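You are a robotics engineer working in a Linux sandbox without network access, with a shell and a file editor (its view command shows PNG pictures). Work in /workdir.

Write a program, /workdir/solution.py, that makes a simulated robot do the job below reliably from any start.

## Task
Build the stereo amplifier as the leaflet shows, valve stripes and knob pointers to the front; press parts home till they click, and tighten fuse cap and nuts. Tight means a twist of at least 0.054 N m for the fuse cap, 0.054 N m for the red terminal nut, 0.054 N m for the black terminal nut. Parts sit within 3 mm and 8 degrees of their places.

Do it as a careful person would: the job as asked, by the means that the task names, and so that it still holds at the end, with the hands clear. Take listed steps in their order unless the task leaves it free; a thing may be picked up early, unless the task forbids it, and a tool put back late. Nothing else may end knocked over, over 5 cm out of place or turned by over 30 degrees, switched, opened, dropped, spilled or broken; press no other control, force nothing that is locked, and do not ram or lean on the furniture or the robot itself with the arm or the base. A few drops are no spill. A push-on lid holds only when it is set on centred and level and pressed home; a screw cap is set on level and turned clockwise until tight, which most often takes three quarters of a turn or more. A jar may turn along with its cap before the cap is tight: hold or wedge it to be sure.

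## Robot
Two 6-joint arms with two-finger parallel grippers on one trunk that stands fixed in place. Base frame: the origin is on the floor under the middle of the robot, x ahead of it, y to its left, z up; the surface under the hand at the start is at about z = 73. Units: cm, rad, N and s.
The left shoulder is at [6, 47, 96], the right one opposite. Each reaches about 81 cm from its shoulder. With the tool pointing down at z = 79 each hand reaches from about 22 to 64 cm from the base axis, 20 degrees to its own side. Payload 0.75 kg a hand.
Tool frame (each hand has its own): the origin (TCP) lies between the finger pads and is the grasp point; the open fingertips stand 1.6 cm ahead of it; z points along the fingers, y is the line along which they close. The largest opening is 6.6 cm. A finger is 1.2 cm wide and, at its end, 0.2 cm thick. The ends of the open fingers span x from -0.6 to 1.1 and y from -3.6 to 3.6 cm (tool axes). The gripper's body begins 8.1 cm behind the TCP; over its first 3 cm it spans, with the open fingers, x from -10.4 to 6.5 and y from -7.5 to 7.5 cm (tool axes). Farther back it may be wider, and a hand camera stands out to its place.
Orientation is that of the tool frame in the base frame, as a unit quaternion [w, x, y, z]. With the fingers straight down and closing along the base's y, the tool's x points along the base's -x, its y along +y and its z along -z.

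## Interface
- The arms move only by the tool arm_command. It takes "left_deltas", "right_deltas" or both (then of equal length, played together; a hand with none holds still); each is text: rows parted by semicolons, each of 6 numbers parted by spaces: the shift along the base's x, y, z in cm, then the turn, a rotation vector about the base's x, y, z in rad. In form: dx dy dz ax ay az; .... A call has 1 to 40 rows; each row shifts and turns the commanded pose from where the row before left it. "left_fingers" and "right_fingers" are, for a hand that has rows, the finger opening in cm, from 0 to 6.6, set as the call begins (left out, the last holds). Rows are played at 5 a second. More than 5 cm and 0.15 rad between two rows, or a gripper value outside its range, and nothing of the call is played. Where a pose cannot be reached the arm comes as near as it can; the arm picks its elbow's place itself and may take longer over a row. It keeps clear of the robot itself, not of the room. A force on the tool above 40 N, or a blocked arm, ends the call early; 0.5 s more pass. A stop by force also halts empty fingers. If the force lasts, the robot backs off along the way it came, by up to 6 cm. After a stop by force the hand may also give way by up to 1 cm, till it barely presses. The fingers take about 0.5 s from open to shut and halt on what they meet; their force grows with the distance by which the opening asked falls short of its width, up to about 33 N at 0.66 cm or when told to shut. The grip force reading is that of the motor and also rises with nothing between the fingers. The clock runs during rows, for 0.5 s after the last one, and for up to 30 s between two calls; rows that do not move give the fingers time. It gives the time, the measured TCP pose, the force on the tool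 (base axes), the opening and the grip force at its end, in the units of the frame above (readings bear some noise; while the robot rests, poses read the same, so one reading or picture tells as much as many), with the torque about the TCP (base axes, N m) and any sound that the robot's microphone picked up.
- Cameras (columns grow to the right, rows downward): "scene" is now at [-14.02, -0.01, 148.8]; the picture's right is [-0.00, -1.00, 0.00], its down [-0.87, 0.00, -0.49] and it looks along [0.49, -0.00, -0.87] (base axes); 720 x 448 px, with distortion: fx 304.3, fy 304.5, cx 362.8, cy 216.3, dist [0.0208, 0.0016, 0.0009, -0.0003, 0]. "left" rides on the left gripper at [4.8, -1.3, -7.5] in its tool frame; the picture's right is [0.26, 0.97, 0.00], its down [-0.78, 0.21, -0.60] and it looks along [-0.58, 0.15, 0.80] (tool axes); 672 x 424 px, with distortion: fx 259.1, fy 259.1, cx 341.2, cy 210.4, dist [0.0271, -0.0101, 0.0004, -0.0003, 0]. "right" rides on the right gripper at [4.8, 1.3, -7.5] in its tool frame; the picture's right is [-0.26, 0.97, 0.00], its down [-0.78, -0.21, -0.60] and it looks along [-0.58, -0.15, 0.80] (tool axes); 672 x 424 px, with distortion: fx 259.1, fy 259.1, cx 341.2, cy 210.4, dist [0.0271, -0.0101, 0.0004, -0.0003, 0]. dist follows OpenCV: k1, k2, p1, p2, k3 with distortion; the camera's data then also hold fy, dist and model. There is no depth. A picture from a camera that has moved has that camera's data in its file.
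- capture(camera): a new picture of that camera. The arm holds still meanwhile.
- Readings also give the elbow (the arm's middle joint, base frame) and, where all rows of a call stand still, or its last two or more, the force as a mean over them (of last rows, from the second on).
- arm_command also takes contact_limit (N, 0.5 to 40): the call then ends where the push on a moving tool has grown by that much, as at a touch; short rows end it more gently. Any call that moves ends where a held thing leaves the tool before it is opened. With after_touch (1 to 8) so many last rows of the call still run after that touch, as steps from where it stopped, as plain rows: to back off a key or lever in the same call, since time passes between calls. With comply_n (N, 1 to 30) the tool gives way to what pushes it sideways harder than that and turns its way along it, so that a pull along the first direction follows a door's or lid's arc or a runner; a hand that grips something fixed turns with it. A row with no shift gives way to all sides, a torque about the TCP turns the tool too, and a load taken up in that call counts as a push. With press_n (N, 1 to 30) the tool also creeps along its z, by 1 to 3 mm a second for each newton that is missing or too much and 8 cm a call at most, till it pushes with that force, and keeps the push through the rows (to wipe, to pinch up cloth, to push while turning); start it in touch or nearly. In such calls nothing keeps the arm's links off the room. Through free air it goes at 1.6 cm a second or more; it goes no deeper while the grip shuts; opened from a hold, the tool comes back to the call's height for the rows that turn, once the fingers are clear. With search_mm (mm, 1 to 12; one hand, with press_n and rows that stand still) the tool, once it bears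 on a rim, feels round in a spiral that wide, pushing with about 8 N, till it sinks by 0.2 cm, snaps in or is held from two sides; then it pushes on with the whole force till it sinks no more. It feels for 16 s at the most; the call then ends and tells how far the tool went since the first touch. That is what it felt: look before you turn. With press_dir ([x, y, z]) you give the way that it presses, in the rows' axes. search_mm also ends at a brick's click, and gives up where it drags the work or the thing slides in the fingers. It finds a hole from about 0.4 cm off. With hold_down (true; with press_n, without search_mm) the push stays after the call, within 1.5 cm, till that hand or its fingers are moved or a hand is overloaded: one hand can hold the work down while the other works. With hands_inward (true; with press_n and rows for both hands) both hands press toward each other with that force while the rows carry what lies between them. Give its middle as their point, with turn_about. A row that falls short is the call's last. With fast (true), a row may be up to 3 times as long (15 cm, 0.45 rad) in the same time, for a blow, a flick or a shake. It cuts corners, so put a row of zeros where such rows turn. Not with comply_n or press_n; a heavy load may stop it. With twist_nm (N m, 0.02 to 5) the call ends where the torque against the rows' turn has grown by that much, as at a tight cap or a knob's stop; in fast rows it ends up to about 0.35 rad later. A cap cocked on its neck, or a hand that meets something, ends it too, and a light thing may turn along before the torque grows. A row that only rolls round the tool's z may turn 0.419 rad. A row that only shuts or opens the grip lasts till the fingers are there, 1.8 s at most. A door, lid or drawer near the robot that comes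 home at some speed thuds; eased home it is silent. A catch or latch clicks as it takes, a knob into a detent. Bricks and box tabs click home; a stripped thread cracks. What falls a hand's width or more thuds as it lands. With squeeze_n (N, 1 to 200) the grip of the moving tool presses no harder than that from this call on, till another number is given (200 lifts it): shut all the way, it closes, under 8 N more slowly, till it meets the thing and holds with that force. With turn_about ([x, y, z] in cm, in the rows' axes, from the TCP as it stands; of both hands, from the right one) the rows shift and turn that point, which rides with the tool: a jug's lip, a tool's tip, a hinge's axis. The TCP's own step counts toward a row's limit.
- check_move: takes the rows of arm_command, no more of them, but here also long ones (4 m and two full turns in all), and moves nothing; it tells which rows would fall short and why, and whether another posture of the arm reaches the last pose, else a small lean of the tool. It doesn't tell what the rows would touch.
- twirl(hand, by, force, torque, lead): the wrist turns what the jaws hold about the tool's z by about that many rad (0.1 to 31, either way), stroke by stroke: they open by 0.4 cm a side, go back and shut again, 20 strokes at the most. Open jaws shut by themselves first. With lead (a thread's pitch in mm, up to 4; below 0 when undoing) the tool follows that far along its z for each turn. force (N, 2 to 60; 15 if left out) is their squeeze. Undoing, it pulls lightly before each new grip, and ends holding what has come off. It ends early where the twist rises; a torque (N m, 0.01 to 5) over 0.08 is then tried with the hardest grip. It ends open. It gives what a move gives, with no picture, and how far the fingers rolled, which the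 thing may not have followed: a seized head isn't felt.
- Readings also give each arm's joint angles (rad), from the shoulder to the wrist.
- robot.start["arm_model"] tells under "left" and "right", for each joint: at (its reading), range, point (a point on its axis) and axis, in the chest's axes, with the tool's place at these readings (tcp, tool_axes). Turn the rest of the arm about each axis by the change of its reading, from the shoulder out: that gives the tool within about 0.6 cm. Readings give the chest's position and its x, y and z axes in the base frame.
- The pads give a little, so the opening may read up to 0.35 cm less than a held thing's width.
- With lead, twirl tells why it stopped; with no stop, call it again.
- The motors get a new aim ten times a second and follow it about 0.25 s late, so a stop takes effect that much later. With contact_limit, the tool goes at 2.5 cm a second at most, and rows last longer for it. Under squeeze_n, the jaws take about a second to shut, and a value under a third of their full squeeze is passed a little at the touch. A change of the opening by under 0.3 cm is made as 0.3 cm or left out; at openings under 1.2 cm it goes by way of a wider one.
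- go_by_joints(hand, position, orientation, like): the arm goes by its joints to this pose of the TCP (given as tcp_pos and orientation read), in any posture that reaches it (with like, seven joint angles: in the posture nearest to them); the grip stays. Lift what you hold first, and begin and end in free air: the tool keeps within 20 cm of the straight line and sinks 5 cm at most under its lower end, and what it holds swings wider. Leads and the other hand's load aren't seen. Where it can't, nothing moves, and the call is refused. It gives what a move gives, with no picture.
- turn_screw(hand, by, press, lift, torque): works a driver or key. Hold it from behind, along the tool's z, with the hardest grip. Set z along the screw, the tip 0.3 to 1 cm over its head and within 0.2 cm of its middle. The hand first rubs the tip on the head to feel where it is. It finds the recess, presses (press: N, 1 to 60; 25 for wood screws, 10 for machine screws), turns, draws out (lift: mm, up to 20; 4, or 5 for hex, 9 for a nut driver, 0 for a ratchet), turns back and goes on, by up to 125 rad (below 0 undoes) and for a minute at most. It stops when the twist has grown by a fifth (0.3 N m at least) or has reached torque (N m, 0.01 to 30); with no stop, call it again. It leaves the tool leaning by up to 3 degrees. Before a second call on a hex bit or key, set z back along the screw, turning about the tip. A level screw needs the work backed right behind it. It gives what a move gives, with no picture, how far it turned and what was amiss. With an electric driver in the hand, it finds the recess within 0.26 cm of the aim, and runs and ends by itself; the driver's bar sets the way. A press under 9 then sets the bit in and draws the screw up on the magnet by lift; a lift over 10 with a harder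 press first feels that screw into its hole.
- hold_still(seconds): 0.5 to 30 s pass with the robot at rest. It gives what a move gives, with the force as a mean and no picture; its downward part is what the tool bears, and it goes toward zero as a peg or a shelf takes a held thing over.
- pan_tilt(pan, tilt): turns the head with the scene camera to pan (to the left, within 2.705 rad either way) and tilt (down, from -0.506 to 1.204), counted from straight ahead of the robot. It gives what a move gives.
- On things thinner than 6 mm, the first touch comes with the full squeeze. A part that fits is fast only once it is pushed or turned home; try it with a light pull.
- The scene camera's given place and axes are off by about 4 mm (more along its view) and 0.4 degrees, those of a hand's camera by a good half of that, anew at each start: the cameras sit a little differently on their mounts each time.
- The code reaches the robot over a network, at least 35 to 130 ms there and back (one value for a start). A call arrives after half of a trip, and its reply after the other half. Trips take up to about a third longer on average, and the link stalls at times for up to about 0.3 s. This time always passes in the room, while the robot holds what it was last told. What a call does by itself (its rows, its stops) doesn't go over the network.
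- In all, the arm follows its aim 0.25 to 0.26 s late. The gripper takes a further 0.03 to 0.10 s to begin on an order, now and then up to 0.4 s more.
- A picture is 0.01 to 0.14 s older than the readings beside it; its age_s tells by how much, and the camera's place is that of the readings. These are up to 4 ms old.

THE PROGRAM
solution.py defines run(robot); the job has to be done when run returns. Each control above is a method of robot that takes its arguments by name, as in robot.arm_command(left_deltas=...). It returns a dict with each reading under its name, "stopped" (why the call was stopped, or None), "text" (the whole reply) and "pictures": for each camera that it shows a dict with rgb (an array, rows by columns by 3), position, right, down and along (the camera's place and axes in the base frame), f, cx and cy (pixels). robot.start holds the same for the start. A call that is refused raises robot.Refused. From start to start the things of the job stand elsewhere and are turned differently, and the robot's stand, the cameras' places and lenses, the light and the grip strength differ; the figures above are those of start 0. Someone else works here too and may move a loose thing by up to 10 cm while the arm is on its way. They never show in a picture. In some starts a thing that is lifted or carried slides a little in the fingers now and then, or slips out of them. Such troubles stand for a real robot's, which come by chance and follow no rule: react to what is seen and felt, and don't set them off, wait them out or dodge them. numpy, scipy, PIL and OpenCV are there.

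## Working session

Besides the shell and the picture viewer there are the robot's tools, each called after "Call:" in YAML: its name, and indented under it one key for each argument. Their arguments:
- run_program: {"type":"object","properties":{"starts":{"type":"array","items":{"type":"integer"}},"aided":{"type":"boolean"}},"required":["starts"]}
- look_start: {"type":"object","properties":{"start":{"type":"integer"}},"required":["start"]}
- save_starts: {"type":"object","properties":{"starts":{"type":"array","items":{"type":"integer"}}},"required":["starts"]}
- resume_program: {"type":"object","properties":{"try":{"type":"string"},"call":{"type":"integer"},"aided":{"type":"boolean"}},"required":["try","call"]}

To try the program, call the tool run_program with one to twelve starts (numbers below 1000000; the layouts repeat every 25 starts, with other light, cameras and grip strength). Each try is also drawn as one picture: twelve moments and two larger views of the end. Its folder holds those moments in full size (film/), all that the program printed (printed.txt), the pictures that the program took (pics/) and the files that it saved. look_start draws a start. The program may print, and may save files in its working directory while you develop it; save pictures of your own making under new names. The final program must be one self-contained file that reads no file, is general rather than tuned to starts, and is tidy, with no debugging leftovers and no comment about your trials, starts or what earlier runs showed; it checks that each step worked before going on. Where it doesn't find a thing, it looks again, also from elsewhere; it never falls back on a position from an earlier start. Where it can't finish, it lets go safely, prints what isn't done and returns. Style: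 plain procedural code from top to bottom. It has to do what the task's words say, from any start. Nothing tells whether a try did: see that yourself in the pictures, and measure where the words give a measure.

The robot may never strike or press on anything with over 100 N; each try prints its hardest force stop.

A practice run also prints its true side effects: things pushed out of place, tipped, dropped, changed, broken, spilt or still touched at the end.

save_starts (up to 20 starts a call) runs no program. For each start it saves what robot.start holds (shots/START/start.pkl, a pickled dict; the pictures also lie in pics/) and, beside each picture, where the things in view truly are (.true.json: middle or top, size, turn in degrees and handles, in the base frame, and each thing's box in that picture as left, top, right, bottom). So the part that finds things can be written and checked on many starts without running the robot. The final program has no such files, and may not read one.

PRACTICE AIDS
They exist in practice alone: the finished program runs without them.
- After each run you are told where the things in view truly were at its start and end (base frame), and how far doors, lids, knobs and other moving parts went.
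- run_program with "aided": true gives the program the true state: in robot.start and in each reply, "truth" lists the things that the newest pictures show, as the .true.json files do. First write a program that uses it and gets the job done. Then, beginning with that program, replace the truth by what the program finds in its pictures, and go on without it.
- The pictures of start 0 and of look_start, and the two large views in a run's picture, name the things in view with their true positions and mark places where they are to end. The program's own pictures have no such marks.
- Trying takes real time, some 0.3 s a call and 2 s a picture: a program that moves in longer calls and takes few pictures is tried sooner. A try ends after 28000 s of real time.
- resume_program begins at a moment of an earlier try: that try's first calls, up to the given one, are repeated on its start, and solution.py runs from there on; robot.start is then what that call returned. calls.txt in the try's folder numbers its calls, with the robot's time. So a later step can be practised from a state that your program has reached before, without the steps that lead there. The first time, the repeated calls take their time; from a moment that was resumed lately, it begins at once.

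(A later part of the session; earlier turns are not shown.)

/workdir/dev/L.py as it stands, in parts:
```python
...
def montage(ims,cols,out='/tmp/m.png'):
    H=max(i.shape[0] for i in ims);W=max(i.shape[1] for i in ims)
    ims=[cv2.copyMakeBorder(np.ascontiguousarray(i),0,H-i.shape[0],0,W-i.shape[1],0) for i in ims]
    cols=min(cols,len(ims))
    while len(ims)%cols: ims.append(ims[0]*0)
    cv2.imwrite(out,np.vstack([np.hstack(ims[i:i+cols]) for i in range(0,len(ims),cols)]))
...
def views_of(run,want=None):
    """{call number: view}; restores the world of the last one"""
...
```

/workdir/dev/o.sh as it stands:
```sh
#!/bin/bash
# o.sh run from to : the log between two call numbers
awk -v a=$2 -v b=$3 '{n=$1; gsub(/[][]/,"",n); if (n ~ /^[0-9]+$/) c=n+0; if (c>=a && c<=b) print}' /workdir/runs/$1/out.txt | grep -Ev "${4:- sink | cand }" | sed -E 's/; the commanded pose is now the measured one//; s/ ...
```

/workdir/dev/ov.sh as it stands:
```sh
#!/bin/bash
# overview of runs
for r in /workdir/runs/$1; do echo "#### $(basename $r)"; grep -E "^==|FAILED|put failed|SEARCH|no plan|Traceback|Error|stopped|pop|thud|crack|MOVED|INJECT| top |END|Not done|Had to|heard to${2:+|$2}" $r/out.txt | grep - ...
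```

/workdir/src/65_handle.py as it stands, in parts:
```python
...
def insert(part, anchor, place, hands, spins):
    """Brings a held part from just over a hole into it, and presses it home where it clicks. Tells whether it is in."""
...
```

```bash
cd /workdir; awk 'NR%4==1' dev/mon.txt | cut -c1-110; dev/ov.sh '029*' | sed -E 's/[a-z]+@[0-9]+ ([a-z]+@[0-9]+ )*$//' | grep -v '^ *$' | cut -c1-420
```

```text
#### 029_start10
85 SEARCH 26  100 missing [] 
cartridgefuse@85 [160] ['stopped in row 2 (left hand): the held thing left the tool 
fusecap@171 [242] MOVED fuse cap [32.0, 10.0, 81.9] 0 -> [32.0, 10.0, 81.6] 0 
pilotlamp@262 280 SEARCH 5  14 missing [] 
redterminal@332 [410] MOVED red terminal nut [36.6, 25.0, 81.3] 0 -> [36.6, 25.0, 81.0] 0 
blackterminal@455 [563] MOVED black terminal nut [32.0, 25.0, 81.3] 0 -> [32.0, 25.0, 81.0] 0 [585] MOVED black terminal nut [32.0, 25.0, 81.0] 0 -> [32.0, 24.9, 80.8] 0 
smalldriver@1231 [1283] MOVED red terminal nut [36.6, 25.0, 81.0] 0 -> [36.6, 24.9, 80.8] 0 
valveshield@1411 [1459] MOVED small driver valve [35.7, 4.5, 82.4] 4 -> [35.8, 4.7, 82.4] 1 
outputvalve@1631 END 1693 t 3029.1 cpu 147 
#### 029_start11
93 SEARCH 29  100 missing [] 
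fusecap@150 [251] MOVED fuse cap [47.0, 0.0, 81.9] 0 -> [47.0, 0.0, 81.6] 0 
pilotlamp@291 396 top right 0.00 
redterminal@418 [537] MOVED output transformer [33.6, 36.7, 76.4] 95 -> [33.4, 36.8, 76.4] 94 [545] MOVED red terminal nut [51.6, 15.0, 81.3] 0 -> [51.6, 15.0, 81.0] 0 
blackterminal@590 607 SEARCH 5  14 missing [] [728] MOVED black terminal nut [47.0, 15.0, 81.3] 0 -> [47.0, 15.0, 81.0] 0 [732] MOVED red terminal nut [51.6, 15.0, 81.0] 0 -> [51.6, 15.1, 80.8] 0 [749] MOVED black terminal nut [47.0, 15.0, 81.0] 0 -> [47.0, 15.1, 80.8] 0 
pointerknob@833 [871] MOVED output transformer [33.4, 36.8, 76.4] 94 -> [33.2, 36.8, 76.3] 93 
outputtransformer@894 [910] MOVED output transformer [49.5, -46.3, 76.2] 99 -> [49.6, -46.5, 76.2] 99 
outputtransformer@959 [969] MOVED output transformer [33.2, 36.9, 76.3] 93 -> [33.0, 37.1, 76.3] 90 [971] MOVED output transformer [33.0, 37.1, 76.3] 90 -> [33.2, 36.9, 76.3] 93 [981] MOVED output transformer [33.2, 36.9, 76.3] 93 -> [33.0, 37.1, 76.3] 90 [982] MOVED output transformer [33.0, 37.1, 76.3] 90 -> [33.2, 36.8, 76.3] 93 [992] MOVED output transformer [33.2, 36.8, 76.3] 93 -> [33.0, 37.1, 76.3] 90 [993] MO
smalldriver@1258 [1419] ['heard: snap', 'stopped in row 2 (right hand): the force on the tool passed its limit at 40 N  1438 top left -25.00 [1452] MOVED small driver valve [50.7, 5.1, 82.4] 6 -> [50.7, 5.5, 82.3] 4 
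smalldriver@1463 1543 top right -15.00 [1553] MOVED small driver valve [50.6, -5.5, 82.4] 7 -> [50.7, -5.3, 82.3] 3 
valveshield@1569 STEP FAILED 
valveshield@1751 STEP FAILED 
outputvalve@1913 [1929] MOVED output valve [60.7, 31.5, 78.9] 0 -> [60.8, 31.7, 78.9] 0 [1938] MOVED valve shield [42.3, -8.2, 75.4] 90 -> [42.4, -8.0, 75.4] 90 
rectifiervalve@1990 [2014] MOVED rectifier valve [60.7, 24.0, 79.4] 0 -> [60.9, 24.0, 79.5] 1 
outputvalve@2065 END 2133 t 3985.7 cpu 222 
#### 029_start13
92 SEARCH 29  100 missing [] 
fusecap@150 [232] MOVED fuse cap [42.0, 0.0, 81.9] 0 -> [42.0, 0.0, 81.6] 0 
redterminal@317 [434] MOVED red terminal nut [46.6, 15.0, 81.3] 0 -> [46.6, 15.0, 81.0] 0 
blackterminal@481 489 no plan 496 no plan 503 no plan 510 no plan [529] MOVED black terminal nut [26.1, -33.8, 73.8] 180 -> [25.6, -33.7, 73.8] 180 [623] MOVED output transformer [45.1, 42.2, 76.9] 23 -> [45.1, 42.5, 76.9] 23 [627] MOVED black terminal nut [42.0, 15.0, 81.3] 0 -> [42.0, 15.0, 81.0] 0 
pointerknob@745 [762] MOVED pointer knob [37.7, 33.5, 75.0] 0 -> [38.0, 33.5, 75.1] 0 
valveshield@1301 [1348] MOVED valve shield [51.4, -27.9, 75.4] 90 -> [51.6, -27.8, 75.6] 90 
outputvalve@1618 END 1682 t 3024.0 cpu 151 
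#### 029_start14
80 SEARCH 24  100 missing [] 
fusecap@139 [207] MOVED fuse cap [32.0, 10.0, 81.9] 0 -> [32.0, 10.0, 81.6] 0 
pilotlamp@229 296 top right 0.00 
redterminal@322 [442] MOVED red terminal nut [36.6, 25.0, 81.3] 0 -> [36.6, 25.0, 81.0] 0 [446] MOVED output transformer [54.3, 46.1, 76.3] 88 -> [54.5, 46.2, 76.2] 88 
blackterminal@482 [600] MOVED black terminal nut [32.0, 25.0, 81.3] 0 -> [32.0, 25.0, 81.0] 0 
outputtransformer@819 887 top left 0.00 
smoothingcapacitor@907 [960] ['stopped in row 5 (left hand): the held thing left the tool 
smalldriver@1150 1248 top left 0.00 [1258] MOVED small driver valve [35.7, 15.1, 82.4] 6 -> [35.9, 15.2, 82.3] 2 
outputvalve@1651 END 1713 t 2971.0 cpu 141 
#### 029_start16
85 SEARCH 24  100 missing ['output transformer'] 173 SEARCH 42  100 missing [] 
fusecap@226 [307] MOVED fuse cap [32.0, 10.0, 81.9] 0 -> [32.0, 10.0, 81.6] 0 
pilotlamp@334 362 put failed 
redterminal@434 [547] MOVED red terminal nut [36.6, 25.0, 81.3] 0 -> [36.6, 25.0, 81.0] 0 
blackterminal@590 [667] MOVED output transformer [31.3, 54.9, 76.5] 97 -> [31.2, 55.1, 76.4] 96 [705] MOVED black terminal nut [32.0, 25.0, 81.3] 0 -> [32.0, 25.0, 81.0] 0 
outputtransformer@921 [930] MOVED output transformer [31.2, 55.2, 76.4] 96 -> [30.7, 55.6, 76.5] 91 [931] MOVED output transformer [30.7, 55.6, 76.5] 91 -> [31.2, 55.2, 76.4] 96 996 top left 0.00 
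smalldriver@1341 [1387] MOVED black terminal nut [32.0, 25.0, 81.0] 0 -> [32.0, 24.9, 80.8] 0 
valveshield@1405 [1498] MOVED red terminal nut [36.6, 25.0, 81.0] 0 -> [36.6, 24.9, 80.8] 0 
valveshield@1510 [1545] MOVED small driver valve [35.7, 4.5, 82.4] 3 -> [35.8, 4.7, 82.4] 1 
outputvalve@1705 END 1768 t 3157.4 cpu 160 
#### 029_start3
84 SEARCH 25  100 missing [] 
cartridgefuse@84 [99] MOVED valve shield [32.4, -15.6, 75.4] 90 -> [32.8, -15.6, 75.4] 90 [99] MOVED smoothing capacitor [37.0, 42.1, 75.5] 90 -> [37.1, 42.4, 75.5] 90 
fusecap@140 162 SEARCH 6  14 missing [] [208] MOVED fuse cap [24.6, -12.0, 75.0] 90 -> [24.7, -11.8, 75.0] 89 [265] MOVED fuse cap [32.0, 10.0, 81.9] 0 -> [32.0, 10.0, 81.6] 0 
redterminal@345 [454] MOVED red terminal nut [36.6, 25.0, 81.3] 0 -> [36.6, 25.0, 81.0] 0 
blackterminal@500 [609] MOVED black terminal nut [32.0, 25.0, 81.3] 0 -> [32.0, 25.0, 81.0] 0 [622] MOVED smoothing capacitor [25.1, 24.4, 75.5] 90 -> [25.2, 24.2, 75.5] 90 
pointerknob@652 706 top left -15.00 [737] ['heard: pop'] [765] MOVED black terminal nut [32.0, 25.0, 81.0] 0 -> [32.0, 24.9, 80.8] 0 
pointerknob@779 [810] MOVED red terminal nut [36.6, 25.0, 81.0] 0 -> [36.6, 24.9, 80.8] 0 835 top left 0.00 [873] ['heard: pop'] 
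outputtransformer@984 1076 top left 0.00 
smoothingcapacitor@1096 [1114] ['stopped in row 5 (left hand): the held thing left the tool 1116 put failed 1139 SEARCH 6  14 missing [] 
outputvalve@1838 END 1901 t 3297.9 cpu 160 
#### 029_start4
89 SEARCH 27  100 missing [] 
fusecap@150 [232] MOVED fuse cap [42.0, 0.0, 81.9] 0 -> [42.0, 0.0, 81.6] 0 
pilotlamp@259 313 top right 0.00 
redterminal@338 [455] MOVED output transformer [46.5, 44.5, 76.6] 110 -> [46.4, 44.7, 76.5] 109 [476] MOVED red terminal nut [46.6, 15.0, 81.3] 0 -> [46.6, 15.0, 81.0] 0 [500] MOVED output transformer [64.4, -40.7, 76.3] 95 -> [64.6, -40.8, 76.3] 94 
blackterminal@528 [649] MOVED black terminal nut [42.0, 15.0, 81.3] 0 -> [42.0, 15.0, 81.0] 0 
pointerknob@701 [766] MOVED red terminal nut [46.6, 15.0, 81.0] 0 -> [46.5, 15.0, 80.8] 0 [766] MOVED black terminal nut [42.0, 15.0, 81.0] 0 -> [41.9, 15.0, 80.8] 0 
outputtransformer@837 [863] ['stopped in row 5 (right hand): the force on the tool passed its limit at 40 N  939 top right -15.00 
smoothingcapacitor@1071 [1103] MOVED smoothing capacitor [38.6, -39.2, 75.5] 90 -> [38.4, -39.3, 75.5] 90 [1104] MOVED smoothing capacitor [38.4, -39.3, 75.5] 90 -> [38.1, -39.4, 75.5] 90 
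smalldriver@1289 1354 put failed 
valveshield@1522 [1577] MOVED small driver valve [45.8, 5.4, 82.4] 1 -> [45.7, 5.2, 82.4] 2 
outputvalve@1853 END 1916 t 3307.0 cpu 136 
#### 029_start5
[59] MOVED valve shield [40.9, -24.3, 75.4] 90 -> [41.2, -24.2, 75.4] 90 84 SEARCH 25  100 missing ['output transformer'] 175 SEARCH 42  100 missing [] 
fusecap@233 [309] MOVED fuse cap [32.0, 10.0, 81.9] 0 -> [32.0, 10.0, 81.6] 0 
pilotlamp@328 [341] MOVED black terminal nut [42.2, -39.6, 73.8] 0 -> [42.3, -39.6, 73.9] 5 [342] MOVED black terminal nut [42.3, -39.6, 73.9] 5 -> [42.1, -39.5, 73.8] 0 450 top right 0.00 
redterminal@472 [561] MOVED red terminal nut [36.6, 25.0, 81.3] 0 -> [36.6, 25.0, 81.0] 0 
blackterminal@602 [711] MOVED black terminal nut [32.0, 25.0, 81.3] 0 -> [32.0, 25.0, 81.0] 0 
pointerknob@758 814 top left 0.00 
outputtransformer@899 965 top right -15.00 
outputtransformer@982 1010 put failed 
smalldriver@1248 1322 put failed [1401] MOVED valve shield [40.3, -12.5, 75.4] 90 -> [40.5, -12.6, 75.4] 90 
valveshield@1501 [1556] MOVED valve shield [31.5, -15.1, 75.4] 90 -> [31.6, -14.9, 75.4] 90 
outputvalve@1828 END 1893 t 3459.9 cpu 190 
#### 029_start7
88 SEARCH 27  100 missing [] 
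cartridgefuse@88 [104] MOVED valve shield [53.0, -22.4, 75.4] 90 -> [53.3, -22.1, 75.4] 90 [104] MOVED smoothing capacitor [53.9, 30.9, 75.5] 90 -> [54.1, 31.1, 75.5] 90 
fusecap@141 [250] MOVED fuse cap [47.0, 0.0, 81.9] 0 -> [47.0, 0.0, 81.6] 0 
pilotlamp@288 353 top right -15.00 
redterminal@374 [387] MOVED red terminal nut [47.1, -28.2, 74.8] 0 -> [47.3, -28.1, 74.8] 2 [489] MOVED red terminal nut [51.6, 15.0, 81.3] 0 -> [51.6, 15.0, 81.0] 0 [516] MOVED red terminal nut [51.6, 15.0, 81.0] 0 -> [51.7, 15.0, 80.8] 0 
blackterminal@547 [561] MOVED black terminal nut [48.3, -47.3, 73.8] 0 -> [48.5, -47.4, 73.8] 0 [636] MOVED black terminal nut [47.0, 15.0, 81.3] 0 -> [47.0, 15.0, 81.0] 0 
pointerknob@686 705 SEARCH 6  14 missing [] 
outputvalve@1659 END 1723 t 2989.0 cpu 140 
#### 029_start8
91 SEARCH 29  100 missing [] 
fusecap@148 [224] MOVED fuse cap [42.0, 0.0, 81.9] 0 -> [42.0, 0.0, 81.6] 0 
redterminal@310 [353] MOVED red terminal nut [32.7, -9.5, 74.8] 0 -> [32.7, -10.2, 74.8] 1 372 SEARCH 5  14 missing [] [463] MOVED red terminal nut [46.6, 15.0, 81.3] 0 -> [46.6, 15.0, 81.0] 0 [474] MOVED output transformer [64.2, 36.9, 76.3] 93 -> [64.4, 37.0, 76.3] 93 
blackterminal@515 [579] MOVED output transformer [27.2, -21.9, 76.2] 101 -> [27.0, -21.9, 76.1] 101 [587] MOVED black terminal nut [42.0, 15.0, 81.3] 0 -> [42.0, 15.0, 81.0] 0 
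pointerknob@630 695 top right 0.00 
outputtransformer@874 973 top left -15.00 
outputvalve@1502 [1520] MOVED output valve [55.7, 31.5, 78.9] 0 -> [55.8, 31.3, 79.0] 1 
outputvalve@1672 END 1733 t 3046.2 cpu 143 awk: fatal: cannot open file `dev/mon.txt' for reading: No such file or directory
```

```bash
cd /workdir; dev/o.sh 029_start11 959 1005 | grep -v MOVED; dev/o.sh 029_start11 1100 1135 | grep -v MOVED | head -14; echo; dev/o.sh 029_start11 1569 1610
```

```text
  959 inspect [957, 959] [0.68 0.62] d [0.0 -0.2 -0.3] [-0 1 -1] [0.73 48.83] [7.0 -13.3 3.8] t1 y-91 TRUE [7.0 -13.2 3.3] yaw -91.0 tilt 0
  959 SEATED True [0.3 1.5 1.0] TRUE [7.0 -13.2 3.3] yaw -91.0 tilt 0
== output transformer 13.3 959 t 1829.0 cpu 68
  964 inspect [962, 964] [0.63 0.52] d [11.4 48.9 2.1] [149 -31 -93] [0.79 26.02] [-20.3 36.3 -2.9] t93 y-104 TRUE [-20.2 36.9 -2.9] yaw 180.0 tilt 93
  964 plan left pitch -45 h 2.2 w 5.12 to [7.0 13.3 1.2]
  967 before [967] [0.74] d [0.4 -0.6 0.3] [0 -0 -1] [0.80]
    969 hover [0.8 0.5 34.3] [0.5 0.2 0.1] 21 F [-9 5 22]
  977 inspect [975, 977] [0.71 0.20] d [0.3 0.6 -0.1] [-42 -174 -11] [0.75 31.60] [-20.3 36.3 -2.9] t94 y75 TRUE [-20.2 36.9 -2.9] yaw 180.0 tilt 93
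  977 plan left pitch -45 h 2.2 w 5.12 to [7.0 13.3 1.2]
  979 before [979] [0.76] d [-0.6 -0.6 0.3] [0 -0 1] [0.80]
    981 hover [-2.2 1.4 33.2] [0.6 0.3 -1.3] 15 F [-8 7 16]
  988 inspect [986, 988] [0.70 0.18] d [0.5 0.4 -0.5] [0 0 -1] [0.75 30.34] [-20.3 36.3 -3.0] t94 y75 TRUE [-20.2 36.8 -2.9] yaw 180.0 tilt 93
  988 plan left pitch -45 h 2.2 w 5.12 to [7.0 13.3 1.2]
  990 before [990] [0.78] d [-0.6 -0.4 0.3] [0 -0 1] [0.80]
    992 hover [-0.5 1.6 33.3] [0.8 0.8 -0.7] 20 F [-10 7 21]
  999 inspect [997, 999] [0.67 0.19] d [0.5 0.8 -0.1] [-0 -0 -1] [0.74 30.53] [-20.3 36.3 -2.9] t93 y75 TRUE [-20.2 36.8 -2.9] yaw 180.0 tilt 93
  999 plan left pitch -45 h 2.2 w 5.12 to [7.0 13.3 1.2]
  1001 before [1001] [0.75] d [-0.5 -1.1 0.3] [0 0 1] [0.81]
    1003 hover [-0.8 1.2 34.1] [0.2 -0.2 -1.2] 18 F [-5 -0 18]
  1100 before [1100] [0.74] d [-0.8 -0.8 0.2] [0 -0 1] [0.81]
    1102 hover [-1.4 1.0 33.1] [0.9 0.7 -0.9] 19 F [-9 7 20]
  1109 inspect [1107, 1109] [0.69 0.17] d [0.4 0.8 -0.6] [-1 -0 -0] [0.70 25.55] [-20.3 36.3 -2.9] t93 y77 TRUE [-20.2 36.8 -2.9] yaw 180.0 tilt 93
  1109 plan left pitch -45 h 2.2 w 5.12 to [7.0 13.3 1.2]
  1111 before [1111] [0.75] d [-0.4 -0.9 0.3] [0 0 0] [0.79]
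    1113 hover [0.5 0.7 34.0] [1.0 0.7 -1.1] 20 F [-6 2 21]
  1121 inspect [1119, 1121] [0.69 0.15] d [0.7 0.9 -0.2] [0 0 -1] [0.75 25.37] [-20.2 36.3 -2.9] t93 y77 TRUE [-20.2 36.8 -2.9] yaw 180.0 tilt 93
  1121 plan left pitch -45 h 2.2 w 5.12 to [7.0 13.3 1.2]
  1123 before [1123] [0.75] d [-0.7 -0.5 0.3] [0 0 1] [0.80]
    1125 hover [-0.5 0.6 33.7] [0.5 0.4 -0.8] 18 F [-9 5 19]
  STEP FAILED
== smoothing capacitor -7 1129 t 2205.3 cpu 88
  1133 inspect [1131, 1133] [0.51 0.63] d [0.6 -1.0 0.3] [0 -0 -1] [0.68 33.27] [-14.0 12.0 -3.7] t90 TRUE [-14.0 12.1 -3.7] yaw -35.0 tilt 90
  1133 plan right pitch -45 h 4.5 w 2.92 to [7.0 -7.0 0.0]

  1569 inspect [1561, 1563, 1565, 1567, 1569] [0.57 0.73 0.55 0.47 0.56] d [-0.1 0.4 0.0] [0 0 1] [0.53 10.93] [-2.6 -5.3 3.5] t0 y-90 TRUE [-2.6 -5.2 3.1] yaw -90.0 tilt
  1569 SEATED True [0.3 0.7 0.5] TRUE [-2.6 -5.2 3.1] yaw -90.0 tilt 1
== valve shield 5.3 1569 t 2917.2 cpu 138
  1573 inspect [1571, 1573] [0.62 0.55] d [-0.2 0.4 0.3] [-0 -0 -0] [0.70 27.95] [-11.1 -8.2 -3.8] t90 TRUE [-11.1 -8.1 -3.8] yaw 0.0 tilt 90
  1573 plan left pitch 68 h 4.2 w 2.76 to [-2.6 5.3 0.0]
  1576 before [1576] [0.57] d [-0.0 -0.2 -0.1] [-0 0 0] [0.83]
    1582 hover [-2.2 -2.1 20.4] [-0.3 -0.0 -0.7] 8 F [-3 -4 8]
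  1593 inspect [1591, 1593] [0.59 0.55] d [-1.0 1.2 -1.2] [-2 -180 -1] [0.71 28.73] [-11.2 -8.1 -3.9] t89 TRUE [-11.2 -8.1 -3.8] yaw -1.0 tilt 90
  1593 plan right pitch -90 h 4.4 w 2.76 to [-13.9 -34.3 -3.8]
  1595 before [1595] [0.47] d [0.0 -0.8 0.3] [0 -0 0] [0.81]
    1599 hover [-0.2 2.2 17.0] [0.7 -0.3 0.1] 11 F [-5 1 11]
  1609 inspect [1607, 1609] [0.51 0.52] d [0.7 0.5 -0.3] [4 180 2] [0.66 28.95] [-11.1 -8.1 -3.9] t90 TRUE [-11.1 -8.1 -3.8] yaw -2.0 tilt 90
  1609 plan right pitch -90 h 4.4 w 2.76 to [-13.9 -34.3 -3.8]
```

```bash
cd /workdir/dev; cat cl.py | head -20; python cl.py 029_start11 965 971 left; python cl.py 029_start11 1574 1583 left;  python cl.py 029_start11 1594 1600 right; ./o.sh 029_start11 1610 1913 | grep -E "hover|plan" | cut -c1-70 | paste - - | head -30
```

```text
"""cl.py run lo hi hand: the calls in short"""
from L import *
run,lo,hi,h=sys.argv[1],int(sys.argv[2]),int(sys.argv[3]),sys.argv[4]
for n,name,k,r in readlog(run):
    if lo<=n<=hi and h+'_tcp_pos' in r:
        d=[x for x in k if x.endswith('deltas')];rows=np.array([[float(v) for v in x.split()] for x in k[d[0]].split(';')]) if d else None
        print(n,name[:3],d[0][0] if d else k.get('camera',''),'%d %s'%(len(rows),rows.sum(0).round(2)) if d else '',{a:b for a,b in k.items() if a not in d and a!='camera'} or '',r[h+'_tcp_pos'],'F',np.round(r[h+'_force']),'T',r[h+'_torque'],r[h+'_opening'],'STOP' if r['stopped'] else '')
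965 arm l 40 [ 1.08 -1.63  1.9   0.69 -0.07 -4.27] {'left_fingers': 6.6} [30.07, 39.77, 84.27] F [-5.  4.  3.] T [0.17, 0.1, 0.12] 6.58 
966 arm l 9 [ 2.53 -4.91 -3.06  0.25  0.28 -0.78] {'left_fingers': 6.6} [32.64, 34.91, 81.2] F [-4.  5.  4.] T [0.18, 0.03, 0.09] 6.58 
968 arm l 3 [ 0.23  0.03 -0.82  0.    0.    0.  ]  [32.83, 34.75, 80.29] F [-4.  4.  4.] T [0.16, 0.01, 0.11] 6.58 
969 arm l 3 [-0.03  0.06 -0.82  0.    0.    0.  ]  [32.86, 34.85, 80.02] F [-9.  5. 22.] T [0.14, 0.69, 0.08] 6.6 
970 arm l 3 [ 0.12 -0.09  0.82  0.    0.    0.  ]  [32.87, 34.86, 80.04] F [-6.  4.  5.] T [-0.04, 0.22, -0.08] 6.6 
971 arm l 3 [0.04 0.1  0.9  0.   0.   0.  ]  [32.87, 34.97, 80.31] F [ 0. -0. -5.] T [-0.23, 0.02, -0.13] 6.58 
1574 arm r 16 [-13.34 -33.14  25.23   0.2    0.7    1.14]  [26.09, 38.03, 105.07] F [ 5. -4.  3.] T [-0.11, -0.16, 0.03] 6.55 
1575 arm l 18 [ 15.35 -45.83 -24.05   0.15  -0.73  -1.62] {'left_fingers': 3.36} [41.13, -7.36, 80.65] F [-1.  2.  3.] T [0.18, 0.1, 0.09] 3.35 
1577 arm l 3 [ 0.37  0.19 -0.8   0.    0.    0.  ]  [41.15, -7.43, 79.85] F [-1.  0.  2.] T [0.19, 0.11, 0.15] 3.33 
1578 arm l 3 [ 0.15  0.07 -0.78  0.    0.    0.  ]  [41.15, -7.5, 79.3] F [-3.  1.  5.] T [0.21, 0.0, 0.11] 3.33 
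1579 arm l 3 [-0.49 -0.11 -0.92  0.    0.    0.  ]  [41.05, -7.55, 78.69] F [ 0. -2.  6.] T [0.26, 0.13, 0.12] 3.35 
1580 arm l 2 [0.5  0.3  0.17 0.   0.   0.  ]  [40.98, -7.54, 78.62] F [-1. -3.  6.] T [0.27, 0.17, 0.08] 3.35 
1581 arm l 2 [0.01 0.01 0.03 0.   0.   0.  ]  [41.0, -7.55, 78.62] F [-2. -4.  5.] T [0.3, 0.11, 0.13] 3.35 
1582 arm l 2 [ 0.23  0.21 -0.09  0.    0.    0.  ]  [41.01, -7.55, 78.6] F [-3. -4.  8.] T [0.32, 0.2, 0.11] 3.38 
1583 arm l 3 [ 0.08 -0.48  0.75  0.    0.    0.  ]  [41.15, -7.37, 78.6] F [-8. 10.  3.] T [-0.2, -0.07, -0.07] 3.33 
1594 arm r 27 [ 2.73 -1.72  0.42 -0.9   0.35  2.46] {'right_fingers': 3.36} [41.6, -6.7, 80.19] F [-0.  2.  4.] T [-0.16, 0.06, -0.12] 3.41 
1596 arm r 3 [-0.01 -0.06 -0.8   0.    0.    0.  ]  [41.52, -6.78, 79.44] F [0. 0. 4.] T [-0.15, 0.08, -0.14] 3.41 
1597 arm r 2 [ 0.34  0.42 -0.36  0.    0.    0.  ]  [41.6, -6.66, 78.81] F [-7. -9.  3.] T [0.09, -0.07, 0.06] 3.38 
1598 arm r 3 [-0.21 -0.48 -1.18  0.    0.    0.  ]  [41.59, -6.64, 78.09] F [-0.  2.  4.] T [-0.15, 0.07, -0.12] 3.38 
1599 arm r 3 [ 0.03 -0.17 -0.8   0.    0.    0.  ]  [41.59, -6.59, 77.81] F [-5.  1. 11.] T [-0.22, 0.22, -0.14] 3.41 
1600 arm r 3 [0.24 0.6  1.18 0.   0.   0.  ]  [41.58, -6.62, 77.84] F [-7. -8.  3.] T [0.14, -0.07, 0.11] 3.38 
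    1613 hover [0.5 0.3 34.0] [0.8 -0.1 -0.3] 13 F [-7 -3 13]	  1621 plan right pitch -90 h 4.4 w 2.76 to [-13.9 -34.3 -3.8]
    1625 hover [0.6 -0.2 33.8] [0.7 -0.0 -0.7] 16 F [-9 -4 15]	  1632 plan right pitch -90 h 4.4 w 2.76 to [-13.9 -34.3 -3.8]
    1636 hover [0.5 0.8 33.5] [0.5 -0.2 -0.5] 14 F [-8 -5 14]	  1644 plan right pitch -90 h 4.4 w 2.76 to [-13.9 -34.3 -3.8]
    1648 hover [0.2 1.5 33.4] [0.5 -0.4 -1.0] 13 F [-5 -5 12]	  1656 plan right pitch -90 h 4.4 w 2.76 to [-13.9 -34.3 -3.8]
    1660 hover [1.0 1.6 34.1] [0.1 -0.0 -0.8] 12 F [-13 -14 11]	  1668 plan right pitch -90 h 4.4 w 2.76 to [-13.9 -34.3 -3.8]
    1672 hover [0.7 -0.1 33.8] [0.5 -0.5 -0.7] 12 F [-6 -5 12]	  1680 plan right pitch -90 h 4.4 w 2.76 to [-13.9 -34.3 -3.8]
    1685 hover [0.1 0.7 34.1] [-0.2 0.2 -0.5] 10 F [-11 -10 10]	  1695 plan right pitch -90 h 4.4 w 2.76 to [-13.9 -34.3 -3.8]
    1700 hover [0.9 1.2 34.7] [0.2 -0.0 -1.0] 10 F [-6 -8 10]	  1708 plan right pitch -90 h 4.4 w 2.76 to [-13.9 -34.3 -3.8]
    1712 hover [-0.0 0.4 33.7] [0.5 -0.4 -0.4] 11 F [-5 -2 11]	  1720 plan right pitch -90 h 4.4 w 2.76 to [-13.9 -34.3 -3.8]
    1724 hover [0.4 0.1 33.9] [0.3 -0.3 -0.9] 10 F [-4 -3 10]	  1732 plan right pitch -90 h 4.4 w 2.76 to [-13.9 -34.3 -3.8]
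    1736 hover [0.3 2.1 33.8] [0.1 -0.6 -0.7] 15 F [-5 -0 15]	  1744 plan right pitch -90 h 4.4 w 2.76 to [-13.9 -34.3 -3.8]
    1748 hover [0.5 0.9 33.8] [0.7 -0.2 -1.0] 13 F [-5 -2 13]	  1755 plan right pitch -90 h 4.4 w 2.76 to [-15.5 -28.4 -3.8]
    1759 hover [3.0 3.5 34.4] [0.5 -0.6 0.1] 9 F [-1 -1 8]	  1767 plan right pitch -90 h 4.4 w 2.76 to [-15.5 -28.4 -3.8]
    1771 hover [0.8 1.7 33.7] [0.3 -0.7 -0.7] 17 F [-7 -2 17]	  1778 plan right pitch -90 h 4.4 w 2.76 to [-15.5 -28.4 -3.8]
    1782 hover [0.4 0.7 33.5] [0.9 -0.4 -0.1] 14 F [-7 -6 13]	  1789 plan right pitch -90 h 4.4 w 2.76 to [-15.5 -28.4 -3.8]
    1793 hover [0.9 0.7 34.1] [0.4 -0.2 -0.4] 12 F [-6 -3 11]	  1800 plan right pitch -90 h 4.4 w 2.76 to [-15.5 -28.4 -3.8]
    1804 hover [0.9 0.5 33.7] [0.6 -0.2 -0.8] 13 F [-6 -3 13]	  1812 plan right pitch -90 h 4.4 w 2.76 to [-15.5 -28.4 -3.8]
    1816 hover [-0.2 1.1 33.3] [0.6 -0.4 -0.8] 13 F [-6 -3 12]	  1824 plan right pitch -90 h 4.4 w 2.76 to [-15.5 -28.4 -3.8]
    1828 hover [0.4 0.3 33.7] [0.8 -0.4 -0.3] 14 F [-7 -4 14]	  1835 plan right pitch -90 h 4.4 w 2.76 to [-15.5 -28.4 -3.8]
    1839 hover [2.8 2.1 34.0] [0.4 -0.9 0.1] 14 F [-2 2 14]	  1847 plan right pitch -90 h 4.4 w 2.76 to [-15.5 -28.4 -3.8]
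    1851 hover [-0.7 1.2 33.3] [0.3 -0.3 -0.2] 11 F [-5 -2 11]	  1858 plan right pitch -90 h 4.4 w 2.76 to [-15.5 -28.4 -3.8]
    1863 hover [-0.6 -0.0 33.4] [0.6 -0.2 0.0] 10 F [-8 -8 10]	  1871 plan right pitch -90 h 4.4 w 2.76 to [-15.5 -28.4 -3.8]
    1875 hover [0.6 1.6 34.0] [-0.1 -0.0 -0.3] 11 F [-11 -12 10]	  1882 plan right pitch -90 h 4.4 w 2.76 to [-15.5 -28.4 -3.8]
    1886 hover [0.3 -0.1 33.8] [0.2 -0.2 -0.3] 12 F [-7 -8 12]	  1894 plan right pitch -90 h 4.4 w 2.76 to [-15.5 -28.4 -3.8]
    1898 hover [0.8 0.4 33.9] [0.6 -0.3 -0.8] 14 F [-7 -6 14]	  1906 plan right pitch -90 h 4.4 w 2.76 to [-15.5 -28.4 -3.8]
    1910 hover [-0.2 1.3 33.3] [0.6 -0.5 -0.3] 12 F [-5 -3 12]	
```

```bash
cd /workdir/dev; cat > /tmp/a.py <<'E'
import sys;sys.path.insert(0,'/workdir/dev')
from L import *
V=views_of('029_start11',[967,1576,1595,977])
montage([v['image'].clip(0,255).astype('uint8')[:,:,::-1] for v in V.values()],2)
E
rm -f /tmp/m.png; python /tmp/a.py
```

```text
(no output)
```

View /tmp/m.png

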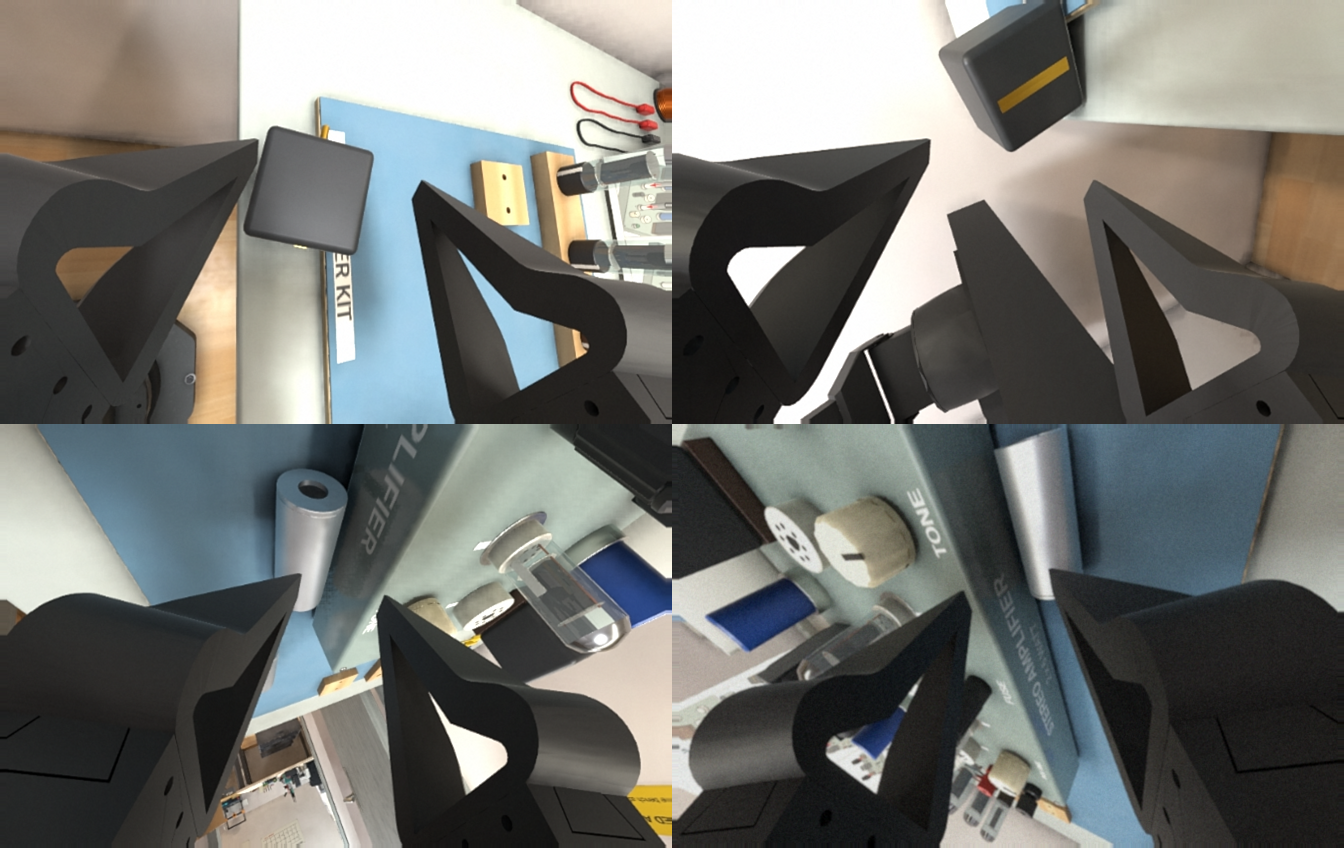

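```bash
cd /workdir; ls; ls runs | tail -15; wc -l src/*.py; cat src/80_job.py
```

```text
dev
mont.py
pics
runs
shots
solution.py
src
start0
tab.py
026_start9
027_start15
027_start17
027_start19
028_start4
029_start10
029_start11
029_start13
029_start14
029_start16
029_start3
029_start4
029_start5
029_start7
029_start8
     8 src/00_head.py
   105 src/10_geometry.py
    54 src/20_camera.py
   237 src/30_solids.py
    69 src/40_bench.py
   144 src/42_parts.py
    46 src/45_gripper.py
   212 src/50_arms.py
   138 src/52_paths.py
   226 src/55_locate.py
   114 src/56_fit.py
   148 src/58_find.py
    52 src/59_survey.py
   140 src/60_plan.py
   103 src/62_inspect.py
   308 src/65_handle.py
    45 src/67_screw.py
   106 src/80_job.py
  2255 total
# ---------------------------------------------------------------------------
# The job.
# ---------------------------------------------------------------------------

def search_everywhere(need):
    search(WORLD["bench"][:3, 3], 100, need)


def nearest_loose(name, seat):
    loose = [part for part in WORLD["parts"] if part["name"] == name and not part["fitted"]]
    return min(loose, key=lambda part: np.linalg.norm((part["pose"] - on_chassis(seat))[:3, 3]), default=None)


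def fasten(part, seat):
    """Presses or screws home a part that stands in its seat, and looks at it again."""
    if part["fastening"] == "screw" and not part["fast"]:
        part["fast"] = screw_down(part, on_chassis(seat))
        inspect(part)
    if part["fastening"] == "click" and not (part["fast"] and np.all(misfit(part, on_chassis(seat)) < 0.6 * ALLOWED)):
        press_on_top(part, seat)
        inspect(part)


def refasten(near):
    """Where a part was heard to spring loose, presses the fitted parts again, the nearest first."""
    latched = [part for part in WORLD["parts"] if part["fitted"] and part["fastening"] == "click"]
    for part in sorted(latched, key=lambda part: math.dist(part["seat"], near))[:5]:
        if WORLD["clicks"] < len(latched):
            part["fast"] = False
            press_on_top(part, part["seat"])
    if WORLD["clicks"] < len(latched):
        print("A part was heard to spring loose, and has not clicked again.")
    WORLD["clicks"] = len(latched)


def bring_on(part, seat, whim):
    """Takes a part to its seat or on toward it, or else clears a neighbour away. Tells whether the part got on.
    A valve that lies on its stripe is first stood in its rack."""
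    model, move = obstacles(part), None
    if part["name"].endswith("valve") and part["pose"][2, 2] < 0.9 and part["margin"] < 8:
        for hole in resting_places(part, model, False):
            move = move or plan_transfer(dict(part, symmetry=len(SPINS)), hole, model, whim)
    move = move or plan_transfer(part, on_chassis(seat), model, whim)
    if move:
        return transfer(part, move)
    log("no plan")
    near = neighbours(part)
    for count, other in enumerate(near, 1):
        if plan_transfer(part, on_chassis(seat), obstacles(part, *near[:count])):
            move = plan_transfer(other, None, obstacles(other), whim) if inspect(other) else None
            if move:
                transfer(other, move)
                break
    return False


def carry_out(name, seat):
    """Fits one part, trying again where something goes amiss. Tells whether it is fast in its place."""
    setbacks, searches = 0, 0
    for _ in range(14):
        part = nearest_loose(name, seat)
        if not part or not (inspect(part) or part["fast"]):
            if part and setbacks < 3:
                search(middle_of(part), 14, 3)
            if not nearest_loose(name, seat) or setbacks >= 3:
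                if searches == 3:
                    break
                search_everywhere(4 + searches)
                searches += 1
            setbacks += 1
            continue
        if stands_in(part, on_chassis(seat)) or part["fast"]:
            fasten(part, seat)
            off, allowed = misfit(part, on_chassis(seat)), (0.8 + 0.1 * min(setbacks, 2)) * ALLOWED
            log("seated", part, off)
            if (part["fast"] or part["fastening"] == "loose") and np.all(off < allowed):
                part.update(fitted=True, seat=seat)
                refasten(seat)
                return True
            setbacks += 1
            if part["fastening"] == "screw" and off[1] < 0.6 * part["proud"]:
                continue
        setbacks += not bring_on(part, seat, min(setbacks, 2))
    return False


def run(robot):
    set_up_arms(robot)
    steps = list(STEPS)
    try:
        if find_bench():
            calibrate_arms()
            for need in (2.5, 5):
                if len(WORLD["parts"]) < len(STEPS):
                    search_everywhere(need)
            while steps and carry_out(*steps[0]):
                steps.pop(0)
    except (robot.Refused, ValueError, IndexError, cv2.error) as error:
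        print("Had to stop:", error)
    if "bench" in WORLD:
        for arm in ARMS.values():
            if arm["load"]:
                put_away(arm["load"], part_pose(arm["load"]))
        for hand in SIDE:
            make_way(hand)
    print("Not done: " + ", ".join(name for name, _ in steps) if steps else "The amplifier is built.")
```

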